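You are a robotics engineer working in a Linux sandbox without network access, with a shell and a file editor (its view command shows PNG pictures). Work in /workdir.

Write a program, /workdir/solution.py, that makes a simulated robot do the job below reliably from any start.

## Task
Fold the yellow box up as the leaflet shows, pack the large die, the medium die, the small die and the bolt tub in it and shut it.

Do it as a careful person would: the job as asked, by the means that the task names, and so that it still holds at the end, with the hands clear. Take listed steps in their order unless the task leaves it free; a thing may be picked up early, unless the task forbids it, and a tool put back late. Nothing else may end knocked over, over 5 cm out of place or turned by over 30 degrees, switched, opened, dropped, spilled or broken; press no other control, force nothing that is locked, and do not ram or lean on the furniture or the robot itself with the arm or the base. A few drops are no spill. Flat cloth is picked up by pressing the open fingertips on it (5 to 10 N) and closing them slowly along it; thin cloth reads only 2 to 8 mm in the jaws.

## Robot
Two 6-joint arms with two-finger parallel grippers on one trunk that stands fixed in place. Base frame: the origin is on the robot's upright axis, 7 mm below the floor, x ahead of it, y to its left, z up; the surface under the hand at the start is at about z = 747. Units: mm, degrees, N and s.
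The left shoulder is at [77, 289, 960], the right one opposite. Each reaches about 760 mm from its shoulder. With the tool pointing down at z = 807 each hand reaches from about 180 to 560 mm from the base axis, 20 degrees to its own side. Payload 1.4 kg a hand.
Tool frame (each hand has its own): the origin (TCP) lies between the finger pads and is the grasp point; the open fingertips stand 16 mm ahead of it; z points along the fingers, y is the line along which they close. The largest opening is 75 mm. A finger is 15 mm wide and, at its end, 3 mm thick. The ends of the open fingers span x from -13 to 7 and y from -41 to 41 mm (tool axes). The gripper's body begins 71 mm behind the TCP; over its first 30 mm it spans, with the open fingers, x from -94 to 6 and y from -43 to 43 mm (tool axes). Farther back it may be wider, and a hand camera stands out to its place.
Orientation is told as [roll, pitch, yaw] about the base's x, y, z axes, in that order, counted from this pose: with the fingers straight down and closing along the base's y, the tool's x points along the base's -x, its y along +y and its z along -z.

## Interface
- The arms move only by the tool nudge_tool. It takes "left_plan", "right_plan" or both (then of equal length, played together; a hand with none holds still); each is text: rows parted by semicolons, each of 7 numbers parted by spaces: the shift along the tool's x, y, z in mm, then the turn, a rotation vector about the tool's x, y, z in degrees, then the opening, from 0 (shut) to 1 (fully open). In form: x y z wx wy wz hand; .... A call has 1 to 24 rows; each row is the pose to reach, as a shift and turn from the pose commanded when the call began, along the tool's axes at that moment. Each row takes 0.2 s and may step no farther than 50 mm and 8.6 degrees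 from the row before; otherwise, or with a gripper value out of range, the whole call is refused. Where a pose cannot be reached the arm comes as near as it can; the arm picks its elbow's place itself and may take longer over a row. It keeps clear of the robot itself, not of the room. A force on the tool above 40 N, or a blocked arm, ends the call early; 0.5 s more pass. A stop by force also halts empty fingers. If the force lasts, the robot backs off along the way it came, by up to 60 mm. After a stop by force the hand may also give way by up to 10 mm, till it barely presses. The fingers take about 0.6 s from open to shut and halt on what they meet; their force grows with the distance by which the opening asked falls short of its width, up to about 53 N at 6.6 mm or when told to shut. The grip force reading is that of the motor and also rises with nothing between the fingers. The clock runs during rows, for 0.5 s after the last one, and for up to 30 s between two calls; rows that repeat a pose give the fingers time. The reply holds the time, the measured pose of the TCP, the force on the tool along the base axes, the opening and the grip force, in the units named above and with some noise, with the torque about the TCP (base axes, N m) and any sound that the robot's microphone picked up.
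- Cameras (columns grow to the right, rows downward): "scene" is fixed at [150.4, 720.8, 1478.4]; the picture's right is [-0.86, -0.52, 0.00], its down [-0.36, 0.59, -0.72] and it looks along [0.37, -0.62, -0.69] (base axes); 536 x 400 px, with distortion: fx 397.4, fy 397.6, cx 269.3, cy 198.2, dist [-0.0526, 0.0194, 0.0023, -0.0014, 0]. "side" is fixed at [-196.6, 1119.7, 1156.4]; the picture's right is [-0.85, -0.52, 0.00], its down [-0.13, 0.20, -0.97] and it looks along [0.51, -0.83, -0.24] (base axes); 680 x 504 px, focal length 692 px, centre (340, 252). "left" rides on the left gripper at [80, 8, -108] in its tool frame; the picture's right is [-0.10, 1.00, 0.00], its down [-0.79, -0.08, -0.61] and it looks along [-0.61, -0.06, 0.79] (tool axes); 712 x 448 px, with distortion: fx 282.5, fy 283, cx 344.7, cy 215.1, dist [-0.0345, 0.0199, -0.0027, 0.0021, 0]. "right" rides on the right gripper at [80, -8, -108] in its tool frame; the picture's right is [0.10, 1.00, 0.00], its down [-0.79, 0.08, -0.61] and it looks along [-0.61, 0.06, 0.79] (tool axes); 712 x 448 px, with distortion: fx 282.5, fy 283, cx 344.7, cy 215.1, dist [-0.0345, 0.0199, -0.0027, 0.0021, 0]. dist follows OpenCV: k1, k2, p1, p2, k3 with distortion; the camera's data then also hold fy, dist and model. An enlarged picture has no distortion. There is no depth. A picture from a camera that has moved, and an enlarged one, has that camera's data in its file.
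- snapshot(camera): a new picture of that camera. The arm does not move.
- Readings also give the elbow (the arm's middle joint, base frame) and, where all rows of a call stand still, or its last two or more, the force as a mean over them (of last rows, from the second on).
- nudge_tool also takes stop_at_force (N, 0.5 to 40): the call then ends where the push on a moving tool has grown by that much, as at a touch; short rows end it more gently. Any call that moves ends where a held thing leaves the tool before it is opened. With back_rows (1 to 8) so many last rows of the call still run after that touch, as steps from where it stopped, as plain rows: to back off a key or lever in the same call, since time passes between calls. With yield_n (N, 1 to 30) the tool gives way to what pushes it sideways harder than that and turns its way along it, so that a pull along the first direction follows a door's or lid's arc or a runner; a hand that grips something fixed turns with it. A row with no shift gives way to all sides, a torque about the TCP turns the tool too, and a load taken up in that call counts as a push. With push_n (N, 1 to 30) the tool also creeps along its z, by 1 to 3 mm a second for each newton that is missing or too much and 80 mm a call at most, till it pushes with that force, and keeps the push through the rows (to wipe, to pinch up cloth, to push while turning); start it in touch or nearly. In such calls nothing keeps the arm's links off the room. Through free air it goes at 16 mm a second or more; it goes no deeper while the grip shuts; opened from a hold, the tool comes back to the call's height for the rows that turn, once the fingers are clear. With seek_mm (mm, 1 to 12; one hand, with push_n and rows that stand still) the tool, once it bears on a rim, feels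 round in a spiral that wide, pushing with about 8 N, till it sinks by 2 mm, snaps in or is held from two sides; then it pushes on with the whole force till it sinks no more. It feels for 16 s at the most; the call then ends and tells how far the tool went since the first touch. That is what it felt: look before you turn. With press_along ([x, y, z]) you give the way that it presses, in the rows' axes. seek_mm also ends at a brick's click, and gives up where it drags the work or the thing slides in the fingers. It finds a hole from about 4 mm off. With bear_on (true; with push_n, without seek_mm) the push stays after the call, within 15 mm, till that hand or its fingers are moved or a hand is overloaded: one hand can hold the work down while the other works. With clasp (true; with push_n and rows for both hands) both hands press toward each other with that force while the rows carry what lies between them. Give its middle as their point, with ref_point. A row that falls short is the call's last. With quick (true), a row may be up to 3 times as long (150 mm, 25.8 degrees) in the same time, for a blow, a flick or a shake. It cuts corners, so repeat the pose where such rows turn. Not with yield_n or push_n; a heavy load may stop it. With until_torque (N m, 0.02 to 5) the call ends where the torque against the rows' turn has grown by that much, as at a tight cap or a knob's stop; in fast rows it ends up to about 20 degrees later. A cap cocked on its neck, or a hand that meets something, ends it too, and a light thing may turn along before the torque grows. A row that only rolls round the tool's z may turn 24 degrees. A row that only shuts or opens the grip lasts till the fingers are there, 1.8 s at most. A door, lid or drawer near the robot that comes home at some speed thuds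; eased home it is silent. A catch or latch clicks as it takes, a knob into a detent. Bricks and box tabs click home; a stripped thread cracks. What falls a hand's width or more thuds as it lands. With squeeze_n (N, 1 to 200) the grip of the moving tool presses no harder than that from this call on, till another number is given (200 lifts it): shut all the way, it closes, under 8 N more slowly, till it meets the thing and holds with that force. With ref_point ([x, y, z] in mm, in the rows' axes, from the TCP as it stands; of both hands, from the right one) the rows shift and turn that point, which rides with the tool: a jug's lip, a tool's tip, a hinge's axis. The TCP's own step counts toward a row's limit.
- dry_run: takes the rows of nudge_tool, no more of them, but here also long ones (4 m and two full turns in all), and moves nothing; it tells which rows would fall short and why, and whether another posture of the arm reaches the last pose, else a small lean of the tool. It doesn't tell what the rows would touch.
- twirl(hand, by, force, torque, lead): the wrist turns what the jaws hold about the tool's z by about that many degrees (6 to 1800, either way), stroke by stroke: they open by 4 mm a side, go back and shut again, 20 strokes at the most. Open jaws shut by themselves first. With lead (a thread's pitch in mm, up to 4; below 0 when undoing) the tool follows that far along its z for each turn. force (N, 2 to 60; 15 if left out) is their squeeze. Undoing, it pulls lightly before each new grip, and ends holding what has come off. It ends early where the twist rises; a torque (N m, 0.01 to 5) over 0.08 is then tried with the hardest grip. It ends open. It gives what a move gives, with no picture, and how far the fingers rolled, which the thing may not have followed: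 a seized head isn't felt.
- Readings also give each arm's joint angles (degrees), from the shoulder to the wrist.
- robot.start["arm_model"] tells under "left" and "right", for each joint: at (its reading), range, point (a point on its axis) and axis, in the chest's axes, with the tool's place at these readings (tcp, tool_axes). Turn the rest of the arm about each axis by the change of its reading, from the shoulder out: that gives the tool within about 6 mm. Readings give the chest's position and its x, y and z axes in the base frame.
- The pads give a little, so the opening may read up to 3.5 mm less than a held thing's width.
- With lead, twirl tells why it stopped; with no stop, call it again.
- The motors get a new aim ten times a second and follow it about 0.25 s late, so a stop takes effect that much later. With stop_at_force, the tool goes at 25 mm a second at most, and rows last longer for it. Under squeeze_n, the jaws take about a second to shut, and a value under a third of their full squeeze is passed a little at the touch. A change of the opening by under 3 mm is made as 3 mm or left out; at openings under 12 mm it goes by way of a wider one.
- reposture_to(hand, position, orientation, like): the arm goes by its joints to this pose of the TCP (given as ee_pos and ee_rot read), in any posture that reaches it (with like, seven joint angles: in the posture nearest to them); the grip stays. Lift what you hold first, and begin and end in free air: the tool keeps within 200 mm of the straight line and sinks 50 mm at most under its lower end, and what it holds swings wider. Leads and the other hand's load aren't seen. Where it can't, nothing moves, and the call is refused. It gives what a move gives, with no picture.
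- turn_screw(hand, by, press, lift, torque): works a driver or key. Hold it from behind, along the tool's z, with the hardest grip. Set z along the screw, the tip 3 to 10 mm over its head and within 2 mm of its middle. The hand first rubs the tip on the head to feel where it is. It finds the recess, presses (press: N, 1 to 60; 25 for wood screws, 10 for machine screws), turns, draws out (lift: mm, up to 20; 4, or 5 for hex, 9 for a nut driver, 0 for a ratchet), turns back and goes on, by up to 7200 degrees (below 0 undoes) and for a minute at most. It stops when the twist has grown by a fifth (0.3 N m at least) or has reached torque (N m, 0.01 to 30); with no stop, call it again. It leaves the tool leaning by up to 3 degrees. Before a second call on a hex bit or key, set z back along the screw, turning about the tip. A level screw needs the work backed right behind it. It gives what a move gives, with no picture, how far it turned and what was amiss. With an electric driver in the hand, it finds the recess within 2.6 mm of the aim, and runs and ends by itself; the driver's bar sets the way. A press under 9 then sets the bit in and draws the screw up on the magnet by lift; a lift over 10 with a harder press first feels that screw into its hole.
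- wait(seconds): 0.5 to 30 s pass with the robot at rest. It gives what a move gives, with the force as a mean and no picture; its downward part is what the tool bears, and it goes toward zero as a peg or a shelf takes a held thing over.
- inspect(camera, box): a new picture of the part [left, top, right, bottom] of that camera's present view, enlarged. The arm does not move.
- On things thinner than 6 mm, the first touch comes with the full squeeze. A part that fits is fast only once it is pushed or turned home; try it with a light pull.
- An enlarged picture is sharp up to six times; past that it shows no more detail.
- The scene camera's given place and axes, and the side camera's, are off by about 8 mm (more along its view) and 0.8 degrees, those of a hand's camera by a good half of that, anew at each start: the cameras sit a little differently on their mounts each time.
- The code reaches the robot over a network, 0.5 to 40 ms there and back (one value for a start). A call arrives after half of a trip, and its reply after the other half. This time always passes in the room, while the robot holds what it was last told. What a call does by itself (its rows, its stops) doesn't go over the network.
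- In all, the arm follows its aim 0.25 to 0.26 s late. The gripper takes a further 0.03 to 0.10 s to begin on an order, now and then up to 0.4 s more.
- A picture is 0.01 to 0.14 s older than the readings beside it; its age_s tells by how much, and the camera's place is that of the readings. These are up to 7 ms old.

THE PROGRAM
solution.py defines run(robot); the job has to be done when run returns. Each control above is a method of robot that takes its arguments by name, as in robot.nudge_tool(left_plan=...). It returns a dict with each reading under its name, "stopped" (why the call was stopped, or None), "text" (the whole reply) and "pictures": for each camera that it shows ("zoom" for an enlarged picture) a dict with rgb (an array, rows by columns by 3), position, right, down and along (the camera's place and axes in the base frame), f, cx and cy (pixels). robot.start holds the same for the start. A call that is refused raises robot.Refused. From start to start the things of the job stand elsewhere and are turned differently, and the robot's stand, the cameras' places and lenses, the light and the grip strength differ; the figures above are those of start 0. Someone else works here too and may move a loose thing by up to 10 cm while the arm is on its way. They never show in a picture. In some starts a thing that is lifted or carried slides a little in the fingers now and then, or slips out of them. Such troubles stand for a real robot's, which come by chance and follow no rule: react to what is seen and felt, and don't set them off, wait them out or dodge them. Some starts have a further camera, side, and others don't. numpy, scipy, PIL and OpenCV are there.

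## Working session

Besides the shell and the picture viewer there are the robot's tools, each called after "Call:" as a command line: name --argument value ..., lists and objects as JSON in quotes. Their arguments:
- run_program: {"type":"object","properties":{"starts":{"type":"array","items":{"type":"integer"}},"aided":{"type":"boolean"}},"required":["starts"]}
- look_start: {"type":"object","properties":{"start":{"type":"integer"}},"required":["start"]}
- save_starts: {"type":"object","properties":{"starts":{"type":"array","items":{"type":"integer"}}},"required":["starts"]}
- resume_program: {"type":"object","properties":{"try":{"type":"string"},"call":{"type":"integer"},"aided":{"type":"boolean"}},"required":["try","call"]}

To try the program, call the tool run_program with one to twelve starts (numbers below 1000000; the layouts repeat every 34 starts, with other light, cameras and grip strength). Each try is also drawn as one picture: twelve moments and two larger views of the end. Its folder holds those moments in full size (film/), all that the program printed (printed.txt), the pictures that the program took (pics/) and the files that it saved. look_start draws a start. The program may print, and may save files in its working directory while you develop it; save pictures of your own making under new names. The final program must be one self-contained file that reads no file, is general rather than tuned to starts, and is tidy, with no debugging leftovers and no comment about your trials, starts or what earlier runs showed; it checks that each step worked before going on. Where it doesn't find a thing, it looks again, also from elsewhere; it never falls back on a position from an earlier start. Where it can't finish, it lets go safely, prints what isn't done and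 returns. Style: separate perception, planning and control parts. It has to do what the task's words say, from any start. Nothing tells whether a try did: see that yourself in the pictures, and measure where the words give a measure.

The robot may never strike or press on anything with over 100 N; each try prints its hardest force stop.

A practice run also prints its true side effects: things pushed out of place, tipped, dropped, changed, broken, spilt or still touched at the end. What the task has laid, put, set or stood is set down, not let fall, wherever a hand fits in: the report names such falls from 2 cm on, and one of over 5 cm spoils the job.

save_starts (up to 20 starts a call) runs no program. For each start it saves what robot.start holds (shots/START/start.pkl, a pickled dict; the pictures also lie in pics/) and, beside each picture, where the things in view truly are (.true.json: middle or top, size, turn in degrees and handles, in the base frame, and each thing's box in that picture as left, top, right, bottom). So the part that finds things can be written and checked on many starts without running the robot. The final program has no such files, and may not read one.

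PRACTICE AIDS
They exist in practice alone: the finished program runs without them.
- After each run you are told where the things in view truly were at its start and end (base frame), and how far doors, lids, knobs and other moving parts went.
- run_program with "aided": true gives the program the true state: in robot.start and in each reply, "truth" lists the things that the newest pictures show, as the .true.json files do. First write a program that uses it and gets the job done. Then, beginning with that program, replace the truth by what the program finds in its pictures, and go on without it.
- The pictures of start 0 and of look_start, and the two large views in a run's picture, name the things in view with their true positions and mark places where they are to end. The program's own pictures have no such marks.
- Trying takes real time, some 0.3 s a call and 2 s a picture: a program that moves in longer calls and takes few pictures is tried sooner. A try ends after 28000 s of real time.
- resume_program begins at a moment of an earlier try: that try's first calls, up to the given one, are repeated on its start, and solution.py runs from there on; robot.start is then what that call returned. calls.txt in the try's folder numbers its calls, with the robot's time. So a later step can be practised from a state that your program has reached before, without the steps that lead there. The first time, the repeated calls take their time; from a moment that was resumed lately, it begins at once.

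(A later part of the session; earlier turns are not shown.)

View /workdir/tmp/m.png

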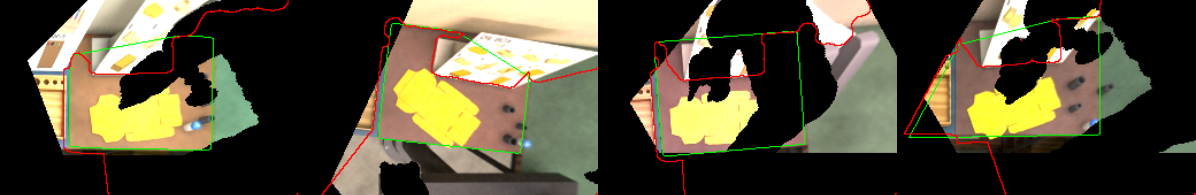

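```bash
cd /workdir && wc -l src/*.py && cat src/folding.py
```

```text
   201 src/bench.py
   127 src/blank.py
    57 src/calib.py
    66 src/cam.py
   202 src/ctl.py
   242 src/folding.py
    87 src/items.py
   166 src/job.py
   176 src/kin.py
   100 src/packing.py
    53 src/percept.py
   110 src/plan.py
    83 src/shape.py
    73 src/table.py
   177 src/track.py
   365 src/ways.py
  2285 total
PRESS = 24.0


def span(length, foothold, angle, lean):
    """Jaw width that holds a panel at an angle while the inner fingertip stands at the foothold inside its crease."""
    if angle <= 90 + lean:
        return foothold * cosd(lean) + length * cosd(angle - lean) + CARD / 2
    return foothold * cosd(lean) - (foothold * sind(lean) * sind(angle - 90 - lean) - CARD / 2) / cosd(angle - 90 - lean)


def bend(bench, way, goal, most_lean=35.0):
    """Bends a panel up with one hand: one fingertip pins the card inside the crease, the other draws the rim up and over."""
    rig, arm, hinge = bench.rig, way.arm, way.hinge.on(bench.box)
    length, angle = LENGTHS[hinge.name], max(bench.box.folds[hinge.name], 0)
    rim, rise = length * cosd(angle) + CARD / 2, length * sind(angle)
    flat = rise < 4
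    foothold = min(20 if flat else length + 5, JAWS - rim - 8)
    width = min(JAWS, foothold + rim + (7 if flat else 12))

    def stand(lean, width, height=CARD / 2, press=PRESS, **more):
        return hinge.step((-foothold, height), lean, width, -1, (0, -press), **more)

    def inner_share():
        force = hinge.frame[:3, :3].T @ arm.force
        return 0.5 + (hinge.frame[:3, 1] @ arm.torque * 1000 + TIP[2] * force[0]) / max(force[2], 8) / arm.opening

    lean, low = (-7, width * sind(7) - CARD / 2) if flat else (np.interp(angle, [5, 20, 60, 90], [-1, 1, 2, 15]), -1)
    bench.travel(arm, stand(lean, width, rise + 30).T, width)
    rig.go({arm: stand(lean, width, low + max(10, rise + 5), 0)}, 120)
    rig.settle(arm, tolerance=2, rounds=2)
    rig.go({arm: [stand(lean, width, low + 8, 0), stand(lean, width, low - 1, 0, speed=25),
                  stand(lean, width, low, bearing=1 if flat else -1, speed=25)]}, 70)
    for lean in np.arange(-5, 2, 0.7) if flat else ():
        rig.go({arm: stand(lean, width, bearing=0)})
        if inner_share() > 0.4:
            break
    rig.go({arm: [stand(lean - 0.3, width - less, jaws=max(0, foothold + rim - 14), bearing=-0.3) for less in (2, 4, 6, 7, 7, 7)]},
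           squeeze_n=13)
    bite, least, path = max(CARD / 2, length * sind(angle - lean) - foothold * sind(lean)), 0, []
    for lean in np.linspace(lean, most_lean, 8)[1:]:
        lifted = (bite + foothold * sind(lean)) / length
        least = max(0, span(length, foothold, min(goal, 168), lean))
        width = max(least, span(length, foothold, lean + (np.degrees(np.arcsin(lifted)) if lifted < 0.85 else 90), lean))
        path.append(stand(lean, width, jaws=max(least - 4 * (lifted < 0.7), width - 10)))
    if lifted > 0.7:
        path += [stand(lean, narrower) for narrower in np.linspace(width, least, 6)[1:]]
    rig.go({arm: path}, 60)
    reached = goal if lifted > 0.7 else lean + np.degrees(np.arcsin(lifted))
    if reached > 175 and arm.opening < least + 12:
        rig.go({arm: [stand(20, 18), stand(6, 18, bearing=0), stand(6, 18, bearing=0), stand(25, 18)]}, 70)
        lean = 25
    easing = [stand(lean, wider, press=press, jaws=wider + 3)
              for wider, press in zip(np.linspace(arm.opening, 72, 6), np.linspace(PRESS, 0, 6))]
    rig.go({arm: easing + [stand(lean, JAWS, 20, 0), stand(0, JAWS, length + 15, 0)]}, 90, squeeze_n=200)
    bench.box = bench.box.folded({hinge.name: max(angle, springs_back_to(reached))})
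    bench.observe([arm], {hinge.name: (angle - 10, 110)})


def turn_ear(bench, way, name):
    """Takes an ear by its faces and turns it in against its wall."""
    rig, arm, box = bench.rig, way.arm, bench.box
    start, side = box.folds[name], box.folds[PANELS[name][0]]
    heading = start + way.lead

    def grip(angle):
        return box.pose @ ear_grip(name, np.interp(angle, [start, start + 50], [side, 89]), angle, heading, way.flip)

    width = 30 + way.lead / 3
    bench.travel(arm, above(grip(start), 36), width)
    rig.settle(arm, tolerance=2)
    rig.go({arm: grip(start)}, 50)
    rig.go({arm: [Step(grip(heading), 4), Step(grip(heading), 0), grip(heading), grip(heading)]}, 40, squeeze_n=20)
    rest = max(heading, min(way.goal, springs_back_to(way.goal) + 16))
    rig.go({arm: [grip(angle) for angle in np.linspace(heading, way.goal, 14)[1:]]}, 100)
    rig.go({arm: [grip(angle) for angle in np.linspace(way.goal, rest, 6)[1:]]
            + [Step(grip(rest), wider) for wider in (10, 20, 30)] + [above(grip(rest), 45)]}, 90, squeeze_n=200)
    bench.box = box.folded({name: springs_back_to(way.goal)})
    bench.observe([arm], {name: (start - 20, 115)})


def on_inner_wall(front, top, inner, along):
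    """A place on the inner wall, so far from its crease, seen from the front wall's crease."""
    return WALL * ray(front) + TOP * ray(front + top) + along * ray(front + top + inner)


def raise_front(bench, way):
    """A finger pad takes the front wall up against the ears; a rim that lies flat is held by pushing hard at it."""
    rig, arm, hinge = bench.rig, way.arm, way.hinge.on(bench.box)
    rim = on_inner_wall(*(bench.box.folds[name] for name in ("front", "top", "inner")), INNER)
    flat = rim[1] < 10
    reach, start, bite = np.linalg.norm(rim), 0 if flat else np.degrees(np.arctan2(rim[1], rim[0])), CARD / 2 if flat else min(rim[1], 13)

    def at_rim(angle, off=(0, 0), push=0.0, lift=0.0):
        risen = np.interp(angle, [np.clip(start, 45, 70), 86], [0, 1])
        place = (reach - 20 * risen) * ray(angle) + off - (1 - risen) * bite * ray(76)
        return hinge.step(place, -10 if flat else -15, 24, 1, lift * ray(angle + 90) - push * ray(angle))

    bench.travel(arm, at_rim(start, (10, 40)).T, 24)
    rig.go({arm: at_rim(start, (10, 8))}, 70)
    rig.settle(arm, tolerance=2.5, rounds=2)
    pressing = [at_rim(0, (7, 0), 0, -6), at_rim(0, push=18, lift=-6), at_rim(0, push=18, lift=-14)] if flat else []
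    rig.go({arm: [at_rim(start, (10, 0))] + pressing}, 25)
    pushes = (18, 11, 7, 1) if flat else (6, 4, 1, 1)
    rig.go({arm: [at_rim(angle, push=np.interp(angle, (12, 32, 60, 86), pushes), lift=min((angle - start) / 14, 3.3))
                  for angle in np.linspace(start, 94, 10)]}, 30)
    rig.go({arm: [at_rim(84, lift=2), hinge.step((60, 90), -12, 24, 1), hinge.step((75, 115), -12, 24, 1)]}, 70)
    bench.box = bench.box.folded({"front": 44})
    bench.observe([arm], {"front": (-3, 65), "top": (-5, 80)})


def on_face(hinge, folds, lean, force=0.0, width=64, off=(0, 0)):
    """The waypoint with the inner fingertip on the inner wall, at these angles of the front wall's three creases."""
    place = on_inner_wall(*folds, 33) - CARD * ray(sum(folds) + 90) + off
    return hinge.step(place, lean, width, -1, force * ray(min(sum(folds) + 90, 260)))


def lay_over(bench, arm, hinge, start):
    """One fingertip pushes the front wall upright and its inner wall on over the ears."""
    rig, clear, lean = bench.rig, 18 * ray(sum(start) - 90), np.interp(sum(start), [60, 100], [-20, -5])
    bench.travel(arm, on_face(hinge, start, lean, off=clear + [8, 30]).T, 64)
    rig.go({arm: on_face(hinge, start, lean, off=clear)}, 70)
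    rig.settle(arm, tolerance=2)
    upright = np.maximum(start, (90, 25, 8))
    rig.go({arm: [on_face(hinge, start + share * (upright - start), lean + share * (-5 - lean), 5 * share)
                  for share in np.linspace(0, 1, 6)]}, 45)
    rig.go({arm: [on_face(hinge, np.maximum(upright, (90, top, 13)), 0, 8) for top in (50, 75)]}, 40)
    rig.go({arm: [on_face(hinge, (90, 92, max(20, start[2])), 0, 10, 54), on_face(hinge, (90, 92, 45), 0, 12, 42)]}, 30)


def lay_over_again(bench, arm, hinge, start):
    """Where the inner wall is bent over already, the outer finger stands the front wall up before the inner one presses."""
    def behind(front, width=JAWS, push=0.0):
        return hinge.step(38 * ray(front) + CARD / 2 * ray(front - 90), -22, width, 1, push * ray(front + 90))

    rig, outside = bench.rig, hinge.hand(WALL * ray(start[0]) + [9, -10], -22, JAWS / 2)
    bench.travel(arm, above(outside, 50), JAWS)
    rig.settle(arm, tolerance=2)
    rig.go({arm: [outside] + [behind(front, push=push) for front, push in np.linspace((start[0], 0), (90, 7), 4)]}, 45)
    if hinge.place_of(arm, 1)[0][1] < WALL:
        rig.go({arm: [behind(90, 42, 7), on_face(hinge, (90, 92, 45), 0, 12, 38)]}, 30)


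def roll_front(bench, way):
    """Rolls the inner wall down over the ears and locks its tabs in the floor."""
    rig, arm, hinge = bench.rig, way.arm, way.hinge.on(bench.box)
    start = np.array([bench.box.folds[name] for name in ("front", "top", "inner")])
    rig.heard = ""
    (lay_over if sum(start[1:]) < 85 else lay_over_again)(bench, arm, hinge, start)
    bench.note("rolling", arm)
    if (hinge.place_of(arm)[0] < (0, 36)).all():
        rig.go({arm: on_face(hinge, (90, 90, 64), 0, 8, 28)}, 30)
        lock_tabs(bench, arm, hinge)
    else:
        rig.go({arm: [Step(arm.pose, 64), hinge.step((0, 80), 0, 64), hinge.step((40, 115), 0, 64)]}, 50)
    bench.observe([arm], {} if clicked(rig) else {"front": (0, 92), "top": (0, 185)})


def clicked(rig):
    return rig.heard.count("click") > 1


def lock_tabs(bench, arm, hinge):
    """Pinches the double wall with the hand leaning out and rolls it upright, so that the inner pad drives the tabs home."""
    def astride(lean, width, down=0):
        return hinge.step((20 * sind(lean) - TOP / 2, 14), lean, width, force=(0, -down))

    rig = bench.rig
    for _ in range(5):
        last = clicked(rig)
        rig.go({arm: [astride(0, 26), astride(-16, 28)]}, 40)
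        rig.set_grip({arm: 0})
        rig.go({arm: [astride(lean, 0, 10) for lean in (-8, -8, -3, -3, 3, 3)]}, 30)
        bench.note("pinched", arm)
        rig.go({arm: [astride(0, width, 10) for width in (0, 13)]}, 40)
        if last:
            break
    rig.go({arm: [astride(0, 32), above(astride(0, 32).T, 70)]}, 60)
    bench.box = bench.box.folded(dict.fromkeys(("front", "top", "inner", "near_side", "far_side", "near_front_ear", "far_front_ear"), 90))


def lift_lid(bench, way, goal=62.0):
    """Takes the flap by its faces and lifts the lid and the back wall off the table."""
    rig, arm, box = bench.rig, way.arm, bench.box
    start, rest = box.folds["back"], springs_back_to(goal)
    bench.travel(arm, flap_grip(way.hinge, box, start, 60), 30)
    rig.settle(arm, tolerance=2)
    rig.go({arm: flap_grip(way.hinge, box, start)}, 50)
    rig.set_grip({arm: 0}, squeeze_n=25)
    rig.go({arm: [flap_grip(way.hinge, box, back) for back in np.linspace(start, goal, 8)[1:]]}, 80)
    bench.note("lifted", arm)
    rig.go({arm: [flap_grip(way.hinge, box, back) for back in np.linspace(goal, rest, 4)[1:]]
            + [Step(flap_grip(way.hinge, box, rest), width) for width in (10, 20, 30)] + [flap_grip(way.hinge, box, rest, 70)]},
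           80, squeeze_n=200)
    bench.box = box.folded({"back": rest - 8})
    bench.observe([arm], {"back": (0, 60), "lid": (-15, 45), "flap": (20, 90)})


def on_lid(hinge, back, lid, along, lean=-40, press=0):
    """The waypoint with shut fingers on the lid's outer face, so far from its crease."""
    return hinge.step(under_lid(back, lid, along), lean, 4, -1, (0, -press), jaws=0)


def raise_back_wall(bench, way):
    """Shut fingers behind the lid push till the back wall stands. Gives their path, the lid's angle and their place on it."""
    hinge, back, lid = way.hinge.on(bench.box), bench.box.folds["back"], bench.box.folds["lid"]
    along, give = (108, 25) if lid < 22 else (25, 4)
    touch = under_lid(back, lid, along)
    outside = np.array([max(under_lid(back, lid, LID)[0], touch[0]) + 30, touch[1] - 6])
    bench.travel(way.arm, hinge.hand(outside + [10, 50], -40), 0)
    arc = [on_lid(hinge, back + share * (92 - back), lid + share * give, along) for share in np.linspace(0, 1, 8)]
    bench.rig.go({way.arm: [hinge.hand(outside, -40)] + arc}, 60)
    return arc, lid + give, along


def push_lid_up(bench, way):
    """Creases the back wall, so that the lid stays up."""
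    arc = raise_back_wall(bench, way)[0]
    bench.note("pushed", way.arm)
    bench.rig.go({way.arm: arc[:1:-1] + [way.hinge.on(bench.box).hand(under_lid(40, 0, LID + 25), -40)]}, 90)
    bench.box = bench.box.folded({"back": 45})
    bench.observe([way.arm], {"back": (10, 80), "lid": (-15, 45)})


def relocate(bench, way, target):
    """Carries the box by a wall, or draws the flat blank along under the fingertips."""
    rig, arm, start = bench.rig, way.arm, bench.box.pose
    hold, hover = way.keys
    bench.make_way(arm, np.array([start @ hold, target @ hold]))
    bench.travel(arm, start @ hover, way.opening)
    rig.settle(arm, tolerance=2)
    rig.go({arm: start @ hold}, 60)
    stops = [blend(start, target, share) @ hold for share in np.linspace(0, 1, 5)]
    if way.grips:
        rig.set_grip({arm: 0}, squeeze_n=28)
        rig.go({arm: [above(T, 7) for T in stops]}, 70, squeeze_n=200)
        rig.settle(arm, tolerance=3)
    else:
        pull = unit(target[:3, 3] - start[:3, 3]) * 3.5
        rig.go({arm: [Step(stops[0], force=(0, 0, -8), speed=25)] + [Step(T, force=pull - [0, 0, 8]) for T in stops[1:]]}, 50)
    bench.box = bench.box.moved(target)
    rig.go({arm: [Step(stops[-1], speed=30)] + [Step(stops[-1], way.opening)] * 3 + [target @ hover]}, 80)
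    bench.glance([arm])
```

```bash
cd /workdir && cat src/ways.py && cat src/job.py
```

```text
LENGTHS = {"near_side": 48.2, "far_side": 48.2, "near_wing": 40.1, "far_wing": 40.1, "flap": 40.0}
FLOOR_HALF, WALL, TOP, INNER, LID = 71.5, 48.1, 6.8, 46.3, 133.1
PIN_FORCE = 22.0
SLANTS = (0, -10, 10, -20, 20)
EAR_GOALS = {"front": 164.0, "back": 174.0}


def ray(degrees):
    return np.array([cosd(degrees), sind(degrees)])


class Way:
    """A way for an arm to do a move: tool poses in the box frame that it has to reach, and places that it presses on."""

    def __init__(self, arm, keys=(), opening=JAWS, cost=0.0, presses=((0, 0, 0),), **details):
        self.arm, self.keys, self.opening, self.cost, self.presses = arm, np.array(keys), opening, cost, np.array(presses)
        self.__dict__.update(details)


class Hinge:
    """The plane across a crease, with places as (outward, up) from the crease, and a hand whose jaws close in it."""

    def __init__(self, name, along, flip, slant, box=Box(np.eye(4))):
        parent, point, axis, _ = PANELS[name]
        axis = np.array([*axis, 0.0])
        axes = np.array([np.cross([0, 0, 1], axis), -axis, [0, 0, 1]]).T
        self.frame = box.panels[parent] @ pose(axes, [*point, CARD / 2] + np.abs(axis) * along)
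        self.name, self.along, self.flip, self.slant = name, along, flip, slant

    def on(self, box):
        return Hinge(self.name, self.along, self.flip, self.slant, box)

    def hand(self, place, lean, outward=0.0):
        """The tool pose that leans inward so much and has the point so far outward of its fingertips' middle at a place."""
        closing = np.array([cosd(lean), 0, sind(lean)])
        y, z = self.flip * closing, rot(closing, self.slant) @ [closing[2], 0, -closing[0]]
        tips = np.array([place[0], 0, place[1] + 6 * abs(sind(self.slant))]) - outward * closing
        return self.frame @ poses_of(np.array([np.cross(y, z), y, z]).T, tips)

    def step(self, place, lean, width, finger=0, force=(0, 0), bearing=None, jaws=None, speed=None):
        """A waypoint with the inner (-1) or outer (1) fingertip at a place; that one, or the bearing one, exerts a force."""
        at = TIP + [0, self.flip * (finger if bearing is None else bearing) * width / 2, 0]
        return Step(self.hand(place, lean, finger * width / 2), width if jaws is None else jaws,
                    self.frame[:3, :3] @ [force[0], 0, force[1]], speed, at)

    def point(self, outward):
        return apply(self.frame, (outward, 0, 0))

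    def place_of(self, arm, finger=0):
        """Where a fingertip is, and the hand's lean."""
        T = inv(self.frame) @ arm.pose
        place = apply(T, TIP + [0, self.flip * finger * arm.opening / 2, 0])
        return place[[0, 2]], np.degrees(np.arctan2(self.flip * T[2, 1], self.flip * T[0, 1]))


def hinges(name, alongs, slants):
    """The hinges at these places along a crease, the first being the best, each with its cost."""
    return [(Hinge(name, along, flip, slant), abs(along - alongs[0]) / 100 + (slant / 15) ** 2)
            for along, flip, slant in product(alongs, (1, -1), slants)]


class Move:
    """The ways to do one move, and where the other hand may pin the box meanwhile, with the shapes that the box takes."""

    def __init__(self, ways, pins=(), shapes=({},)):
        self.ways, self.pins, self.shapes = ways, pins, shapes


def scraping(box, way, touched):
    """Cost of the hand's coming near standing panels other than those that it is to touch."""
    hand = hand_balls(way.opening, way.arm.hand)
    return shortfall(box.clearance((placed(box.pose @ way.keys, hand[:, :3]), hand[:, 3]), touched).min(), 18, 6)


def bending(arms, name):
    length = LENGTHS[name]
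    keys = [((-15, 50), 0, -37), ((-15, 0), -7, -37), ((-20, 0), 35, -30), ((-length - 5, 0), 35, -30)]
    alongs = (200, 184, 216) if "wing" in name else (0, -40, 40)
    return Move([Way(arm, [hinge.hand(*key) for key in keys], JAWS, cost, [hinge.point(-20), hinge.point(length + 4)], hinge=hinge)
                 for hinge, cost in hinges(name, alongs, SLANTS) for arm in arms])


def springs_back_to(angle):
    return 0.61 * angle - 8


def ear_grip(name, side, angle, heading, flip):
    """The tool pose in the box frame with the jaws round an ear from above; they may be turned farther than the ear."""
    wall = PANELS[name][0]
    across, along = np.sign(PANELS[wall][1][0]), np.sign(PANELS[name][1][1])
    x, z = np.array([0, flip * along, 0]), np.array([-across, 0, 0])
    ear, jaws = panel_poses({wall: side, name: angle})[name], panel_poses({wall: 89, name: max(angle, heading)})[name]
    return poses_of(jaws[:3, :3] @ np.array([x, np.cross(z, x), z]).T, apply(ear, (across * 114.5, along * 109, CARD / 2)),
                    TIP - [3, 0, 0])


def ear_turning(arms, name, start, goal):
    ways = []
    for flip, lead in product((1, -1), (0, 24, 48)):
        first = ear_grip(name, 76, start, start + lead, flip)
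        keys = [above(first, 45), first] + [ear_grip(name, 89, angle, 0, flip) for angle in np.arange(goal, start + lead, -24)]
        ways += [Way(arm, keys, 20, (lead / 40) ** 2, flip=flip, lead=lead, goal=goal) for arm in arms]
    return Move(ways, [(x, y, 0) for x in (-55, 0, 55) for y in (-152, 0, 160, 225)])


def ear_plans(arms, name, start):
    """An ear is turned in one go, or in two with a new grip between them."""
    last = EAR_GOALS[name.split("_")[1]]
    return [[ear_turning(arms, name, start, last)]] + [
        [ear_turning(arms, name, start, goal), ear_turning(arms, name, springs_back_to(goal), last)]
        for goal in (102, 126, 150) if springs_back_to(goal) > start + 12]


FRONT_PINS = [(x, y, cost) for x in (-45, 0, 45) for y, cost in ((15, 0), (42, 0.4), (100, 6))] + [(0, 58, 1.2)]


def front_raising(arm):
    keys = [((112, 50), -13, 12), ((110, 0), -13, 12), ((-6, 81), -12, 12), ((52, 25), -10), ((80, 85), -12, 12)]
    return Move([Way(arm, [hinge.hand(*key) for key in keys], 24, cost, [hinge.point(0), hinge.point(105)], hinge=hinge)
                 for hinge, cost in hinges("front", (0, -15, 15), SLANTS)], FRONT_PINS)


def front_rolling(arm):
    keys = [((70, 60), -20, -32), ((75, 90), -20, -32), ((-38, 55), 0, -32), ((-9, 13), -16), ((-3, 13), 3), ((-3, 80), 0)]
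    return Move([Way(arm, [hinge.hand(*key) for key in keys], 60, 2 * cost, hinge=hinge)
                 for hinge, cost in hinges("front", (0, -20, 20), SLANTS)], FRONT_PINS, [{"front": 90, "top": 70}])


def flap_grip(hinge, box, back, height=22):
    """The tool pose that holds the flap by its faces with the back wall raised so far; the flap gives a little."""
    flap = box.folds["flap"] - back / 3
    return hinge.on(box.folded({"back": back})).hand(height * ray(flap), flap - 90)


def lid_lifting(arms):
    box = Box(np.eye(4), {"flap": 58})
    ways = [Way(arm, [flap_grip(hinge, box, *key) for key in ((0, 60), (0, 22), (30, 22), (62, 22), (25, 70))], 30, cost, hinge=hinge)
            for hinge, cost in hinges("flap", (0, -40, 40), (0, -12, 12, -24, 24)) for arm in arms]
    return Move(ways, [(x, y, 0) for x in (-45, 0, 45) for y in (-35, -10)], [{"back": 62, "lid": 20}])


def under_lid(back, lid, along):
    """The place on the lid's outer face so far from its crease, seen from the back wall's crease."""
    return WALL * ray(back) + along * ray(back + lid) - CARD / 2 * ray(back + lid + 90)


def lid_pushing(arm):
    keys = [(215, 95), (205, 38), under_lid(16, 0, 108), under_lid(55, 15, 110), under_lid(90, 25, 105)]
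    ways = [Way(arm, [hinge.hand(key, -40) for key in keys], 0, cost, hinge=hinge)
            for hinge, cost in hinges("back", (0, -35, 35), (0, -12, 12, -24, 24))]
    return Move(ways, [(x, y, 0) for x in (-45, 0, 45) for y in (-30, -10)], [{"back": 90, "lid": lid} for lid in (0, 25)])


def lid_lowering(arm):
    keys = [((175, 85), -40), ((185, 140), -40), (under_lid(70, 15, 105), -40), (under_lid(90, 66, 95), -35), (under_lid(90, 92, 100), -35)]
    return Move([Way(arm, [hinge.hand(*key) for key in keys], 0, cost, hinge=hinge)
                 for hinge, cost in hinges("back", (0, -25, 25), (0, -12, 12, -24, 24))])


def flap_tucking(arm):
    return Move([Way(arm, [hinge.hand(place, -40) for place in ((58, 100), (-22, 72), (-14, 56))], 0, cost, hinge=hinge)
                 for hinge, cost in hinges("front", (0, -25, 25), (0, -12, 12, -24, 24))])


HAND_CORNERS = np.array([[80, 0, -120, 17], [-80, -40, -65, 18], [-80, 40, -65, 18], [-10, -50, -50, 12], [-10, 50, -50, 12],
                         [0, -38, 12, 4], [0, 38, 12, 4], [-43, 0, -175, 28]], float)


def carrying(arms, box):
    """Ways to take the box elsewhere: by a standing wall or, while it has none, by drawing it along under the fingertips."""
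    ways = []
    walls = ["front"] if box.folds["front"] > 80 else []
    for name in walls + [side for side in ("near_side", "far_side") if box.folds[side] > 60]:
        wall = box.folds[name]
        for (hinge, cost), arm in product(hinges(name, (0, -35, 35), (0, -15, 15, -30, 30)), arms):
            keys = [hinge.hand(height * ray(wall) - [3.4 * (name == "front"), 0], wall - 90) for height in (24, 70)]
            ways.append(Way(arm, keys, 35, cost / 2, grips=True))
            ways[-1].cost += scraping(box, ways[-1], [*carried_by(name), "near_front_ear", "far_front_ear"] if name == "front" else [name])
    return Move(ways or [Way(arm, [poses_of(R, (0, 40, height)) for height in (CARD, 50)], 60, (tilt / 20) ** 2, grips=False)
                         for R, tilt in zip(ATTITUDES, TILTS) if abs(R[2, 1]) < 0.01 and tilt <= 30 for arm in arms])


def placed(poses, points):
    """These points as each of the poses carries them."""
    return np.asarray(points) @ np.swapaxes(poses[..., :3, :3], -1, -2) + poses[..., None, :3, 3]


def rough_cost(room, arm, poses):
    """Cost of tool poses, with only the hand's corners checked for room."""
    corners = placed(poses, HAND_CORNERS[:, :3]), HAND_CORNERS[:, 3]
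    return strain(arm, arm.angles(poses)) + shortfall(trunk_clearance(corners), 24, 10) + shortfall(room.clearance(corners), 16, 7)


class Estimates:
    """Quick estimates of what the ways to do a move cost with the box at each of many poses."""

    def __init__(self, room, box_poses):
        self.room, self.box_poses, self.known = room, box_poses, {}

    def of_pose(self, arm, key):
        label = (arm.hand, key.round(2).tobytes())
        if label not in self.known:
            self.known[label] = rough_cost(self.room, arm, self.box_poses @ key)
        return self.known[label]

    def of_way(self, way):
        overhang = np.minimum(shortfall(self.room.support(placed(self.box_poses, way.presses)), 18, 8), [60, 4][:len(way.presses)])
        return way.cost + np.max([self.of_pose(way.arm, key) for key in way.keys], 0) + overhang.sum(1)

    def of_move(self, move):
        return np.array([self.of_way(way) for way in move.ways])

    def of_task(self, plans):
        return np.min([sum(self.of_move(move).min(0) + 0.5 for move in plan) for plan in plans], 0)


def best_pin(room, box, move, way, arm):
    """The tool pose in the box frame in which an arm best pins the box while the other works that way, and its cost."""
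    pins = np.array(move.pins, float)
    tips = np.c_[pins[:, :2], np.full(len(pins), CARD)] + np.abs(ATTITUDES[::2, None, 2, :1]) * [0, 0, 6]
    poses = poses_of(ATTITUDES[::2, None], tips).reshape(-1, 4, 4)
    q = arm.angles(box.pose @ poses)
    cost = ((TILTS[::2, None] / 30) ** 2 + pins[:, 2]).ravel() + shortfall(room.support(apply(box.pose, tip_of(poses))), 25, 8)
    hovers = box.pose @ poses @ pose(p=(0, 0, -60))
    cost += np.maximum(rough_cost(room, arm, box.pose @ poses), rough_cost(room, arm, hovers))
    work = way.arm.angles(box.pose @ way.keys)
    kept = np.argsort(cost)[:1200]
    kept = kept[cost[kept] < cost.min() + 12]
    (centres, radii), (work_centres, work_radii) = arm_balls(arm, q[kept], 0), arm_balls(way.arm, work, way.opening)
    gaps = clearance((centres[:, ::3], radii[::3]), (work_centres[:, ::3], work_radii[::3]))
    cost[kept] += shortfall(room.clearance((centres, radii)), 16, 7)
    for shape in move.shapes:
        cost[kept] += shortfall(box.folded(shape).clearance((centres[:, :64:2], radii[:64:2])), 19, 5)
    kept = kept[np.argsort(cost[kept] + shortfall(gaps, 85, 25))[:40]]
    cost = cost[kept] + shortfall(arm_clearance(arm, q[kept], 0, way.arm, work, way.opening), 62, 20)
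    pressing = np.array([angles + arm.give(angles, np.eye(6)[2] * -PIN_FORCE) for angles in q[kept]])
    cost += shortfall(trunk_clearance(arm_balls(arm, pressing, 0, as_read=True)), 24, 8)
    return poses[kept[cost.argmin()]], cost.min()


def best_way(room, box, move, arms):
    """The way in which a move is best done with the box where it lies, the other hand's pin if any, and the cost."""
    rough = Estimates(room, box.pose[None]).of_move(move)[:, 0]
    best = (None, None, np.inf)
    for k in np.argsort(rough)[:5]:
        way, pin = move.ways[k], None
        cost = rough[k] + crowding(room, way.arm, way.arm.angles(box.pose @ way.keys), way.opening).max()
        if move.pins and cost < min(best[2] - 1, 100):
            pin, pin_cost = best_pin(room, box, move, way, arms[way.arm is arms[0]])
            cost += pin_cost
        if cost < best[2] and (pin is not None or not move.pins):
            best = (way, pin, cost)
    return best


def best_start(room, box, plans, arms):
    """Of the plans for a task, the way and the pin for the first move of the cheapest, and that plan's cost."""
    estimates, best = Estimates(room, box.pose[None]), (None, None, np.inf)
    for rough, k in sorted((estimates.of_task([plan])[0], k) for k, plan in enumerate(plans)):
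        if rough < min(best[2] - 1, 100):
            found = [best_way(room, box, move, arms) for move in plans[k]]
            best = min(best, (*found[0][:2], sum(cost + 0.5 for _, _, cost in found)), key=lambda option: option[2])
    return best


def berths(room, box, turning):
    """Poses to which the box can be slid past the things on the table, and where the table bears it."""
    yaws = np.arange(-40, 61, 10) if turning else [yaw_of(box.pose)]
    start = np.array([*box.pose[:3, 3], yaw_of(box.pose)])
    ends = np.array(list(product(range(310, 540, 15 if turning else 10), range(-60, 330, 20), [start[2]], yaws)))
    body = apply(inv(box.pose), box.points())[::7]
    bearing = np.array([(0, 0, 0), (0, -60, 0), (30, 170, 0), (70, body[:, 1].min(), 0), (60, body[:, 1].max(), 0)])
    gap_now, support_now = room.distance(apply(box.pose, body)).min(), room.support(apply(box.pose, bearing))
    for share in (1, 0.75, 0.5, 0.25):
        poses = np.array([level_pose(*place) for place in start + share * (ends - start)]).reshape(-1, 4, 4)
        free = room.distance(placed(poses, body)).min(1) >= min(16, gap_now - 3 + 12 * share)
        ends = ends[free & (room.support(placed(poses, bearing)) >= np.minimum([58, 30, 20, 0, 0], support_now - 6)).all(1)]
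    return np.array([level_pose(*place) for place in [start, *ends]])


def best_berth(room, box, arms, open_tasks, later_tasks, limit):
    """Where to take the box so that an open task, and as many others as can be, are in reach: pose and way, or None."""
    carry = carrying(arms, box)
    poses = berths(room, box, carry.ways[0].grips)
    estimates = Estimates(room, poses)
    carries = estimates.of_move(carry)
    carries = carries + carries[:, :1]
    now = np.array([estimates.of_task(plans) for plans in open_tasks])
    total = carries.min(0) / 2 + 2 * np.minimum(now, limit + 3).sum(0) + np.linalg.norm(poses[:, :3, 3] - box.pose[:3, 3], axis=1) / 200
    total += sum(np.minimum(estimates.of_task(plans), limit + 3) for plans in later_tasks) / 2
    total[(now.min(0) > 0.7 * limit) | (carries.min(0) > 2 * limit)] = np.inf
    for _ in range(40):
        k = total.argmin()
        if np.isinf(total[k]):
            return None
        if any(best_start(room, box.moved(poses[k]), open_tasks[j], arms)[2] < 0.8 * limit for j in np.argsort(now[:, k])[:2]):
            return carry.ways[carries[:, k].argmin()], poses[k]
        total[np.linalg.norm(poses[:, :3, 3] - poses[k, :3, 3], axis=1) + 1.5 * np.abs(yaw_of(poses) - yaw_of(poses[k])) < 32] = np.inf
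    return None


def item_in_the_way(room, box, arms, open_tasks, limit):
    """The item nearest to the box of the fewest that have to go for an open task to come in reach, or None."""
    items = sorted(room.items, key=lambda item: np.linalg.norm(box.points() - item.place, axis=1).min())
    cleared = copy(room)
    for gone in [[item] for item in items] + [items[:2], items[:3]]:
        cleared.items = [item for item in items if item not in gone]
        if best_berth(cleared, box, arms, open_tasks, [], limit):
            return gone[0]
    return None


GRIP_TILTS = np.arange(-50, 51, 10)
GRIP_ATTITUDES = np.array([[rot("z", heading) @ rot("y", tilt) @ TOOL_DOWN for heading in range(0, 360, 10)] for tilt in GRIP_TILTS])
GRIP_POINT, GRIP_HEIGHT, GRIP_ROOM, OVER_WALL = np.array([-2.0, 0.0, 6.0]), 19.0, 26.0, 56.0
APPROACH = pose(p=(0, 0, -52))
CORNERS = np.array([(x, y, CARD) for y in (28, -22) for x in (37, -37)])


def grips_at(room, box, arm, item, place, play):
    """Tool poses, by tilt and heading, with the jaws round an item at a place and so much wider than it, and their costs."""
    poses = poses_of(GRIP_ATTITUDES, place + [0, 0, GRIP_HEIGHT], GRIP_POINT)
    q = arm.angles(poses)
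    centres, radii = balls = arm_balls(arm, q, 2 * item.radius + play)
    cost = strain(arm, q) + strain(arm, arm.angles(poses @ APPROACH)) + (GRIP_TILTS[:, None] / 20) ** 2
    cost += shortfall(trunk_clearance(balls), 24, 10) + shortfall((centres[..., 2] - radii)[..., radii > 7].min(-1) - room.level, 18, 6)
    return poses, cost + shortfall(np.minimum(room.clearance(balls, item), box.clearance(balls)), 12, 5)


def best_transfer(room, box, arms, item, places):
    """How best to take an item to one of the places: arm, tool pose at the item, place, tool pose there, and cost."""
    options = []
    for arm in arms:
        grips, grip_costs = grips_at(room, box, arm, item, item.place, GRIP_ROOM)
        for rank, place in enumerate(places):
            releases, costs = grips_at(room, box, arm, item, place, 10)
            costs += strain(arm, arm.angles(above(releases, OVER_WALL)))
            total = grip_costs.min(1) + costs.min(1) + rank
            tilt = total.argmin()
            options.append((arm, grips[tilt, grip_costs[tilt].argmin()], place, releases[tilt, costs[tilt].argmin()], total[tilt]))
    if not options:
        raise GiveUp(f"there is no free place for the {item.name}")
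    return min(options, key=lambda option: option[-1])


def free_corners(room, box, item):
    """The places in the box that have room for an item: its corners or, failing those, the roomiest other place."""
    corners = apply(box.pose, CORNERS)
    others = apply(box.pose, square(48, 4) * [1, 0.6, 1] + [0, 2, CARD])
    corners = corners[room.distance(corners, item) > item.radius + 2]
    return corners if len(corners) else others[[room.distance(others, item).argmax()]]


def free_places(room, box, arm, item):
    """Places on the table, the handiest for an arm first, with room round them."""
    places = room.places(40)[::7]
    from_box = cKDTree(box.points()[:, :2]).query(places[:, :2])[0]
    places = places[(room.distance(places + [0, 0, 10], item) > 55) & (from_box > 75)]
    return places[np.argsort(np.linalg.norm(places - arm.chain.points[0] - [380, 0, 0], axis=1))[:24:3]]


def stowing(arm):
    """Upright ways to reach each corner of the box."""
    return Move([Way(arm, poses_of(R, np.vstack([CORNERS + [0, 0, 8], CORNERS + [0, 0, 8 + OVER_WALL]])), 55)
                 for R in GRIP_ATTITUDES[GRIP_TILTS == 0][0, 9::18]])
COST_LIMITS = (7, 15, 40)


class Task:
    """One step of the job: the least angles that it has to leave, the plans by which it can be done, and the move that does it.

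    The tasks that it needs have to be still in order whenever it is begun."""

    def __init__(self, label, least, plans, act, tries, needs=()):
        self.label, self.least, self.plans, self.act, self.tries, self.needs = label, least, plans, act, tries, needs
        self.leeway = 0

    def done(self, folds):
        """A crease that has been folded far enough, or as far as it will go, may sag a little."""
        lack = max(angle - folds[name] for name, angle in self.least.items())
        if lack < 0 or not self.tries:
            self.leeway = 4 if self.tries else 9
        return lack < self.leeway


def folding_stages(bench):
    """The leaflet's steps in their order; the tasks within a stage may be done in any order."""
    arms, rig = bench.rig.arms, bench.rig

    def task(label, least, move, act, tries, needs=()):
        return Task(label, least, lambda folds: [[move]], partial(act, bench), tries, needs)

    def crease(name, goal, enough):
        return task(name, {name: enough}, bending(arms, name), partial(bend, goal=goal), 12)

    def ear(name, enough):
        return Task(name, {name: enough}, lambda folds: ear_plans(arms, name, folds[name]), partial(turn_ear, bench, name=name), 7)

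    front_ears = [ear("near_front_ear", 77), ear("far_front_ear", 77)]
    back_ears = [ear("near_back_ear", 85), ear("far_back_ear", 85)]
    return [
        [crease("near_side", 168, 81), crease("far_side", 168, 81)],
        front_ears + back_ears,
        [task("front", {"front": 25}, front_raising(rig.right), raise_front, 7, front_ears)],
        [task("roll", {"front": 84, "roll": 165}, front_rolling(rig.right), roll_front, 5, front_ears)],
        [crease("near_wing", 180, 90), crease("far_wing", 180, 90), crease("flap", 108, 50)],
        [task("lid", {"back": 14}, lid_lifting(arms), lift_lid, 4, back_ears)],
        [task("back", {"back": 34}, lid_pushing(rig.left), push_lid_up, 4)],
    ]


def perform(bench, task, way, pin):
    """Does one move, with the other hand pinning the box or out of the way."""
    helper = bench.other(way.arm)
    task.tries -= 1
    if pin is None:
        bench.make_way(way.arm, bench.box.pose @ way.keys)
    else:
        bench.pin(helper, bench.box.pose @ pin)
        bench.glance()
    try:
        task.act(way)
    except Hindered:
        way.cost += 3
        raise
    bench.unpin()


def bring_in_reach(bench, choices, later=()):
    """Of some tasks, each given by its plans, the number of the easiest with its way and pin, if one is in reach.

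    Otherwise the box is shifted or an item cleared out of its way, and None is given."""
    room, arms = bench.room, bench.rig.arms
    options = [(k, *best_start(room, bench.box, plans, arms)) for k, plans in enumerate(choices)]
    *best, cost = min(options, key=lambda option: option[-1])
    for limit in COST_LIMITS:
        if cost < limit:
            return best
        if berth := best_berth(room, bench.box, arms, choices, later, limit):
            return relocate(bench, *berth)
        if limit > COST_LIMITS[0] and (item := item_in_the_way(room, bench.box, arms, choices, limit)):
            return set_aside(bench, item)
    raise GiveUp("the box cannot be brought within reach")


def persist(bench, step, tries):
    """Repeats a step till it tells that nothing is left to do; after a hindrance the hands let go and all is looked at anew."""
    hindered = False
    for _ in range(tries):
        try:
            if hindered:
                bench.let_go()
                bench.examine()
                bench.find(bench.room.items)
            hindered = False
            if step():
                return True
        except Hindered as trouble:
            print("Trying again:", trouble)
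            hindered = True
    return False


def fold_next(bench, stage, later):
    """Does one move for the easiest open task of a stage; tells whether the cameras show none to be open."""
    if len(stage) > 1 and all(task.done(bench.box.folds) for task in stage):
        bench.examine()
    folds = bench.box.folds
    left = [task for task in stage if not task.done(folds)]
    if undone := [need for task in left for need in task.needs if not need.done(folds)]:
        left, later = undone, left + later
    for task in left:
        if not task.tries:
            raise GiveUp(f"the {task.label} does not fold")
    if left and (easiest := bring_in_reach(bench, *([task.plans(folds) for task in tasks] for tasks in (left, later)))):
        perform(bench, left[easiest[0]], *easiest[1:])
    return not left


def last_moves(rig):
    return [lid_lowering(rig.left), flap_tucking(rig.right), stowing(rig.right)]


def pack_next(bench):
    """Packs the first item that is not in the box; tells whether a last look shows them all in it."""
    left = [item for item in bench.room.items if not is_packed(bench.box, item)]
    if len(left) == len(bench.room.items) and not bring_in_reach(bench, [[last_moves(bench.rig)]]):
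        return False
    if left:
        pack(bench, left[0])
    else:
        bench.find(bench.room.items)
    bench.glance([bench.rig.right])
    return not left and all(is_packed(bench.box, item) for item in bench.room.items)


def shut_next(bench):
    """Shuts the lid unless the cameras show it shut, and tells whether they do."""
    if not is_shut(bench.box):
        shut_lid(bench, *(best_way(bench.room, bench.box, move, bench.rig.arms)[0] for move in last_moves(bench.rig)[:2]))
    return is_shut(bench.box)


def is_shut(box):
    return box.folds["back"] > 82 and box.folds["back"] + box.folds["lid"] > 175


def do_job(bench):
    bench.survey()
    stages = folding_stages(bench)
    for k, stage in enumerate(stages):
        if not persist(bench, partial(fold_next, bench, stage, sum(stages[k + 1:], [])), 12 + 14 * len(stage)):
            raise GiveUp("the box is not folded up")
    if not persist(bench, partial(pack_next, bench), 26):
        raise GiveUp("the box is not packed")
    if not persist(bench, partial(shut_next, bench), 4):
        raise GiveUp("the lid does not stay shut")


def run(robot):
    bench = Bench(robot)
    try:
        do_job(bench)
        print("The box is folded, packed and shut.")
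    except (GiveUp, Hindered, robot.Refused) as trouble:
        print("Not done:", trouble)
        with suppress(robot.Refused):
            bench.let_go()
    for arm in bench.rig.arms:
        with suppress(Hindered, robot.Refused):
            bench.park(arm)
```

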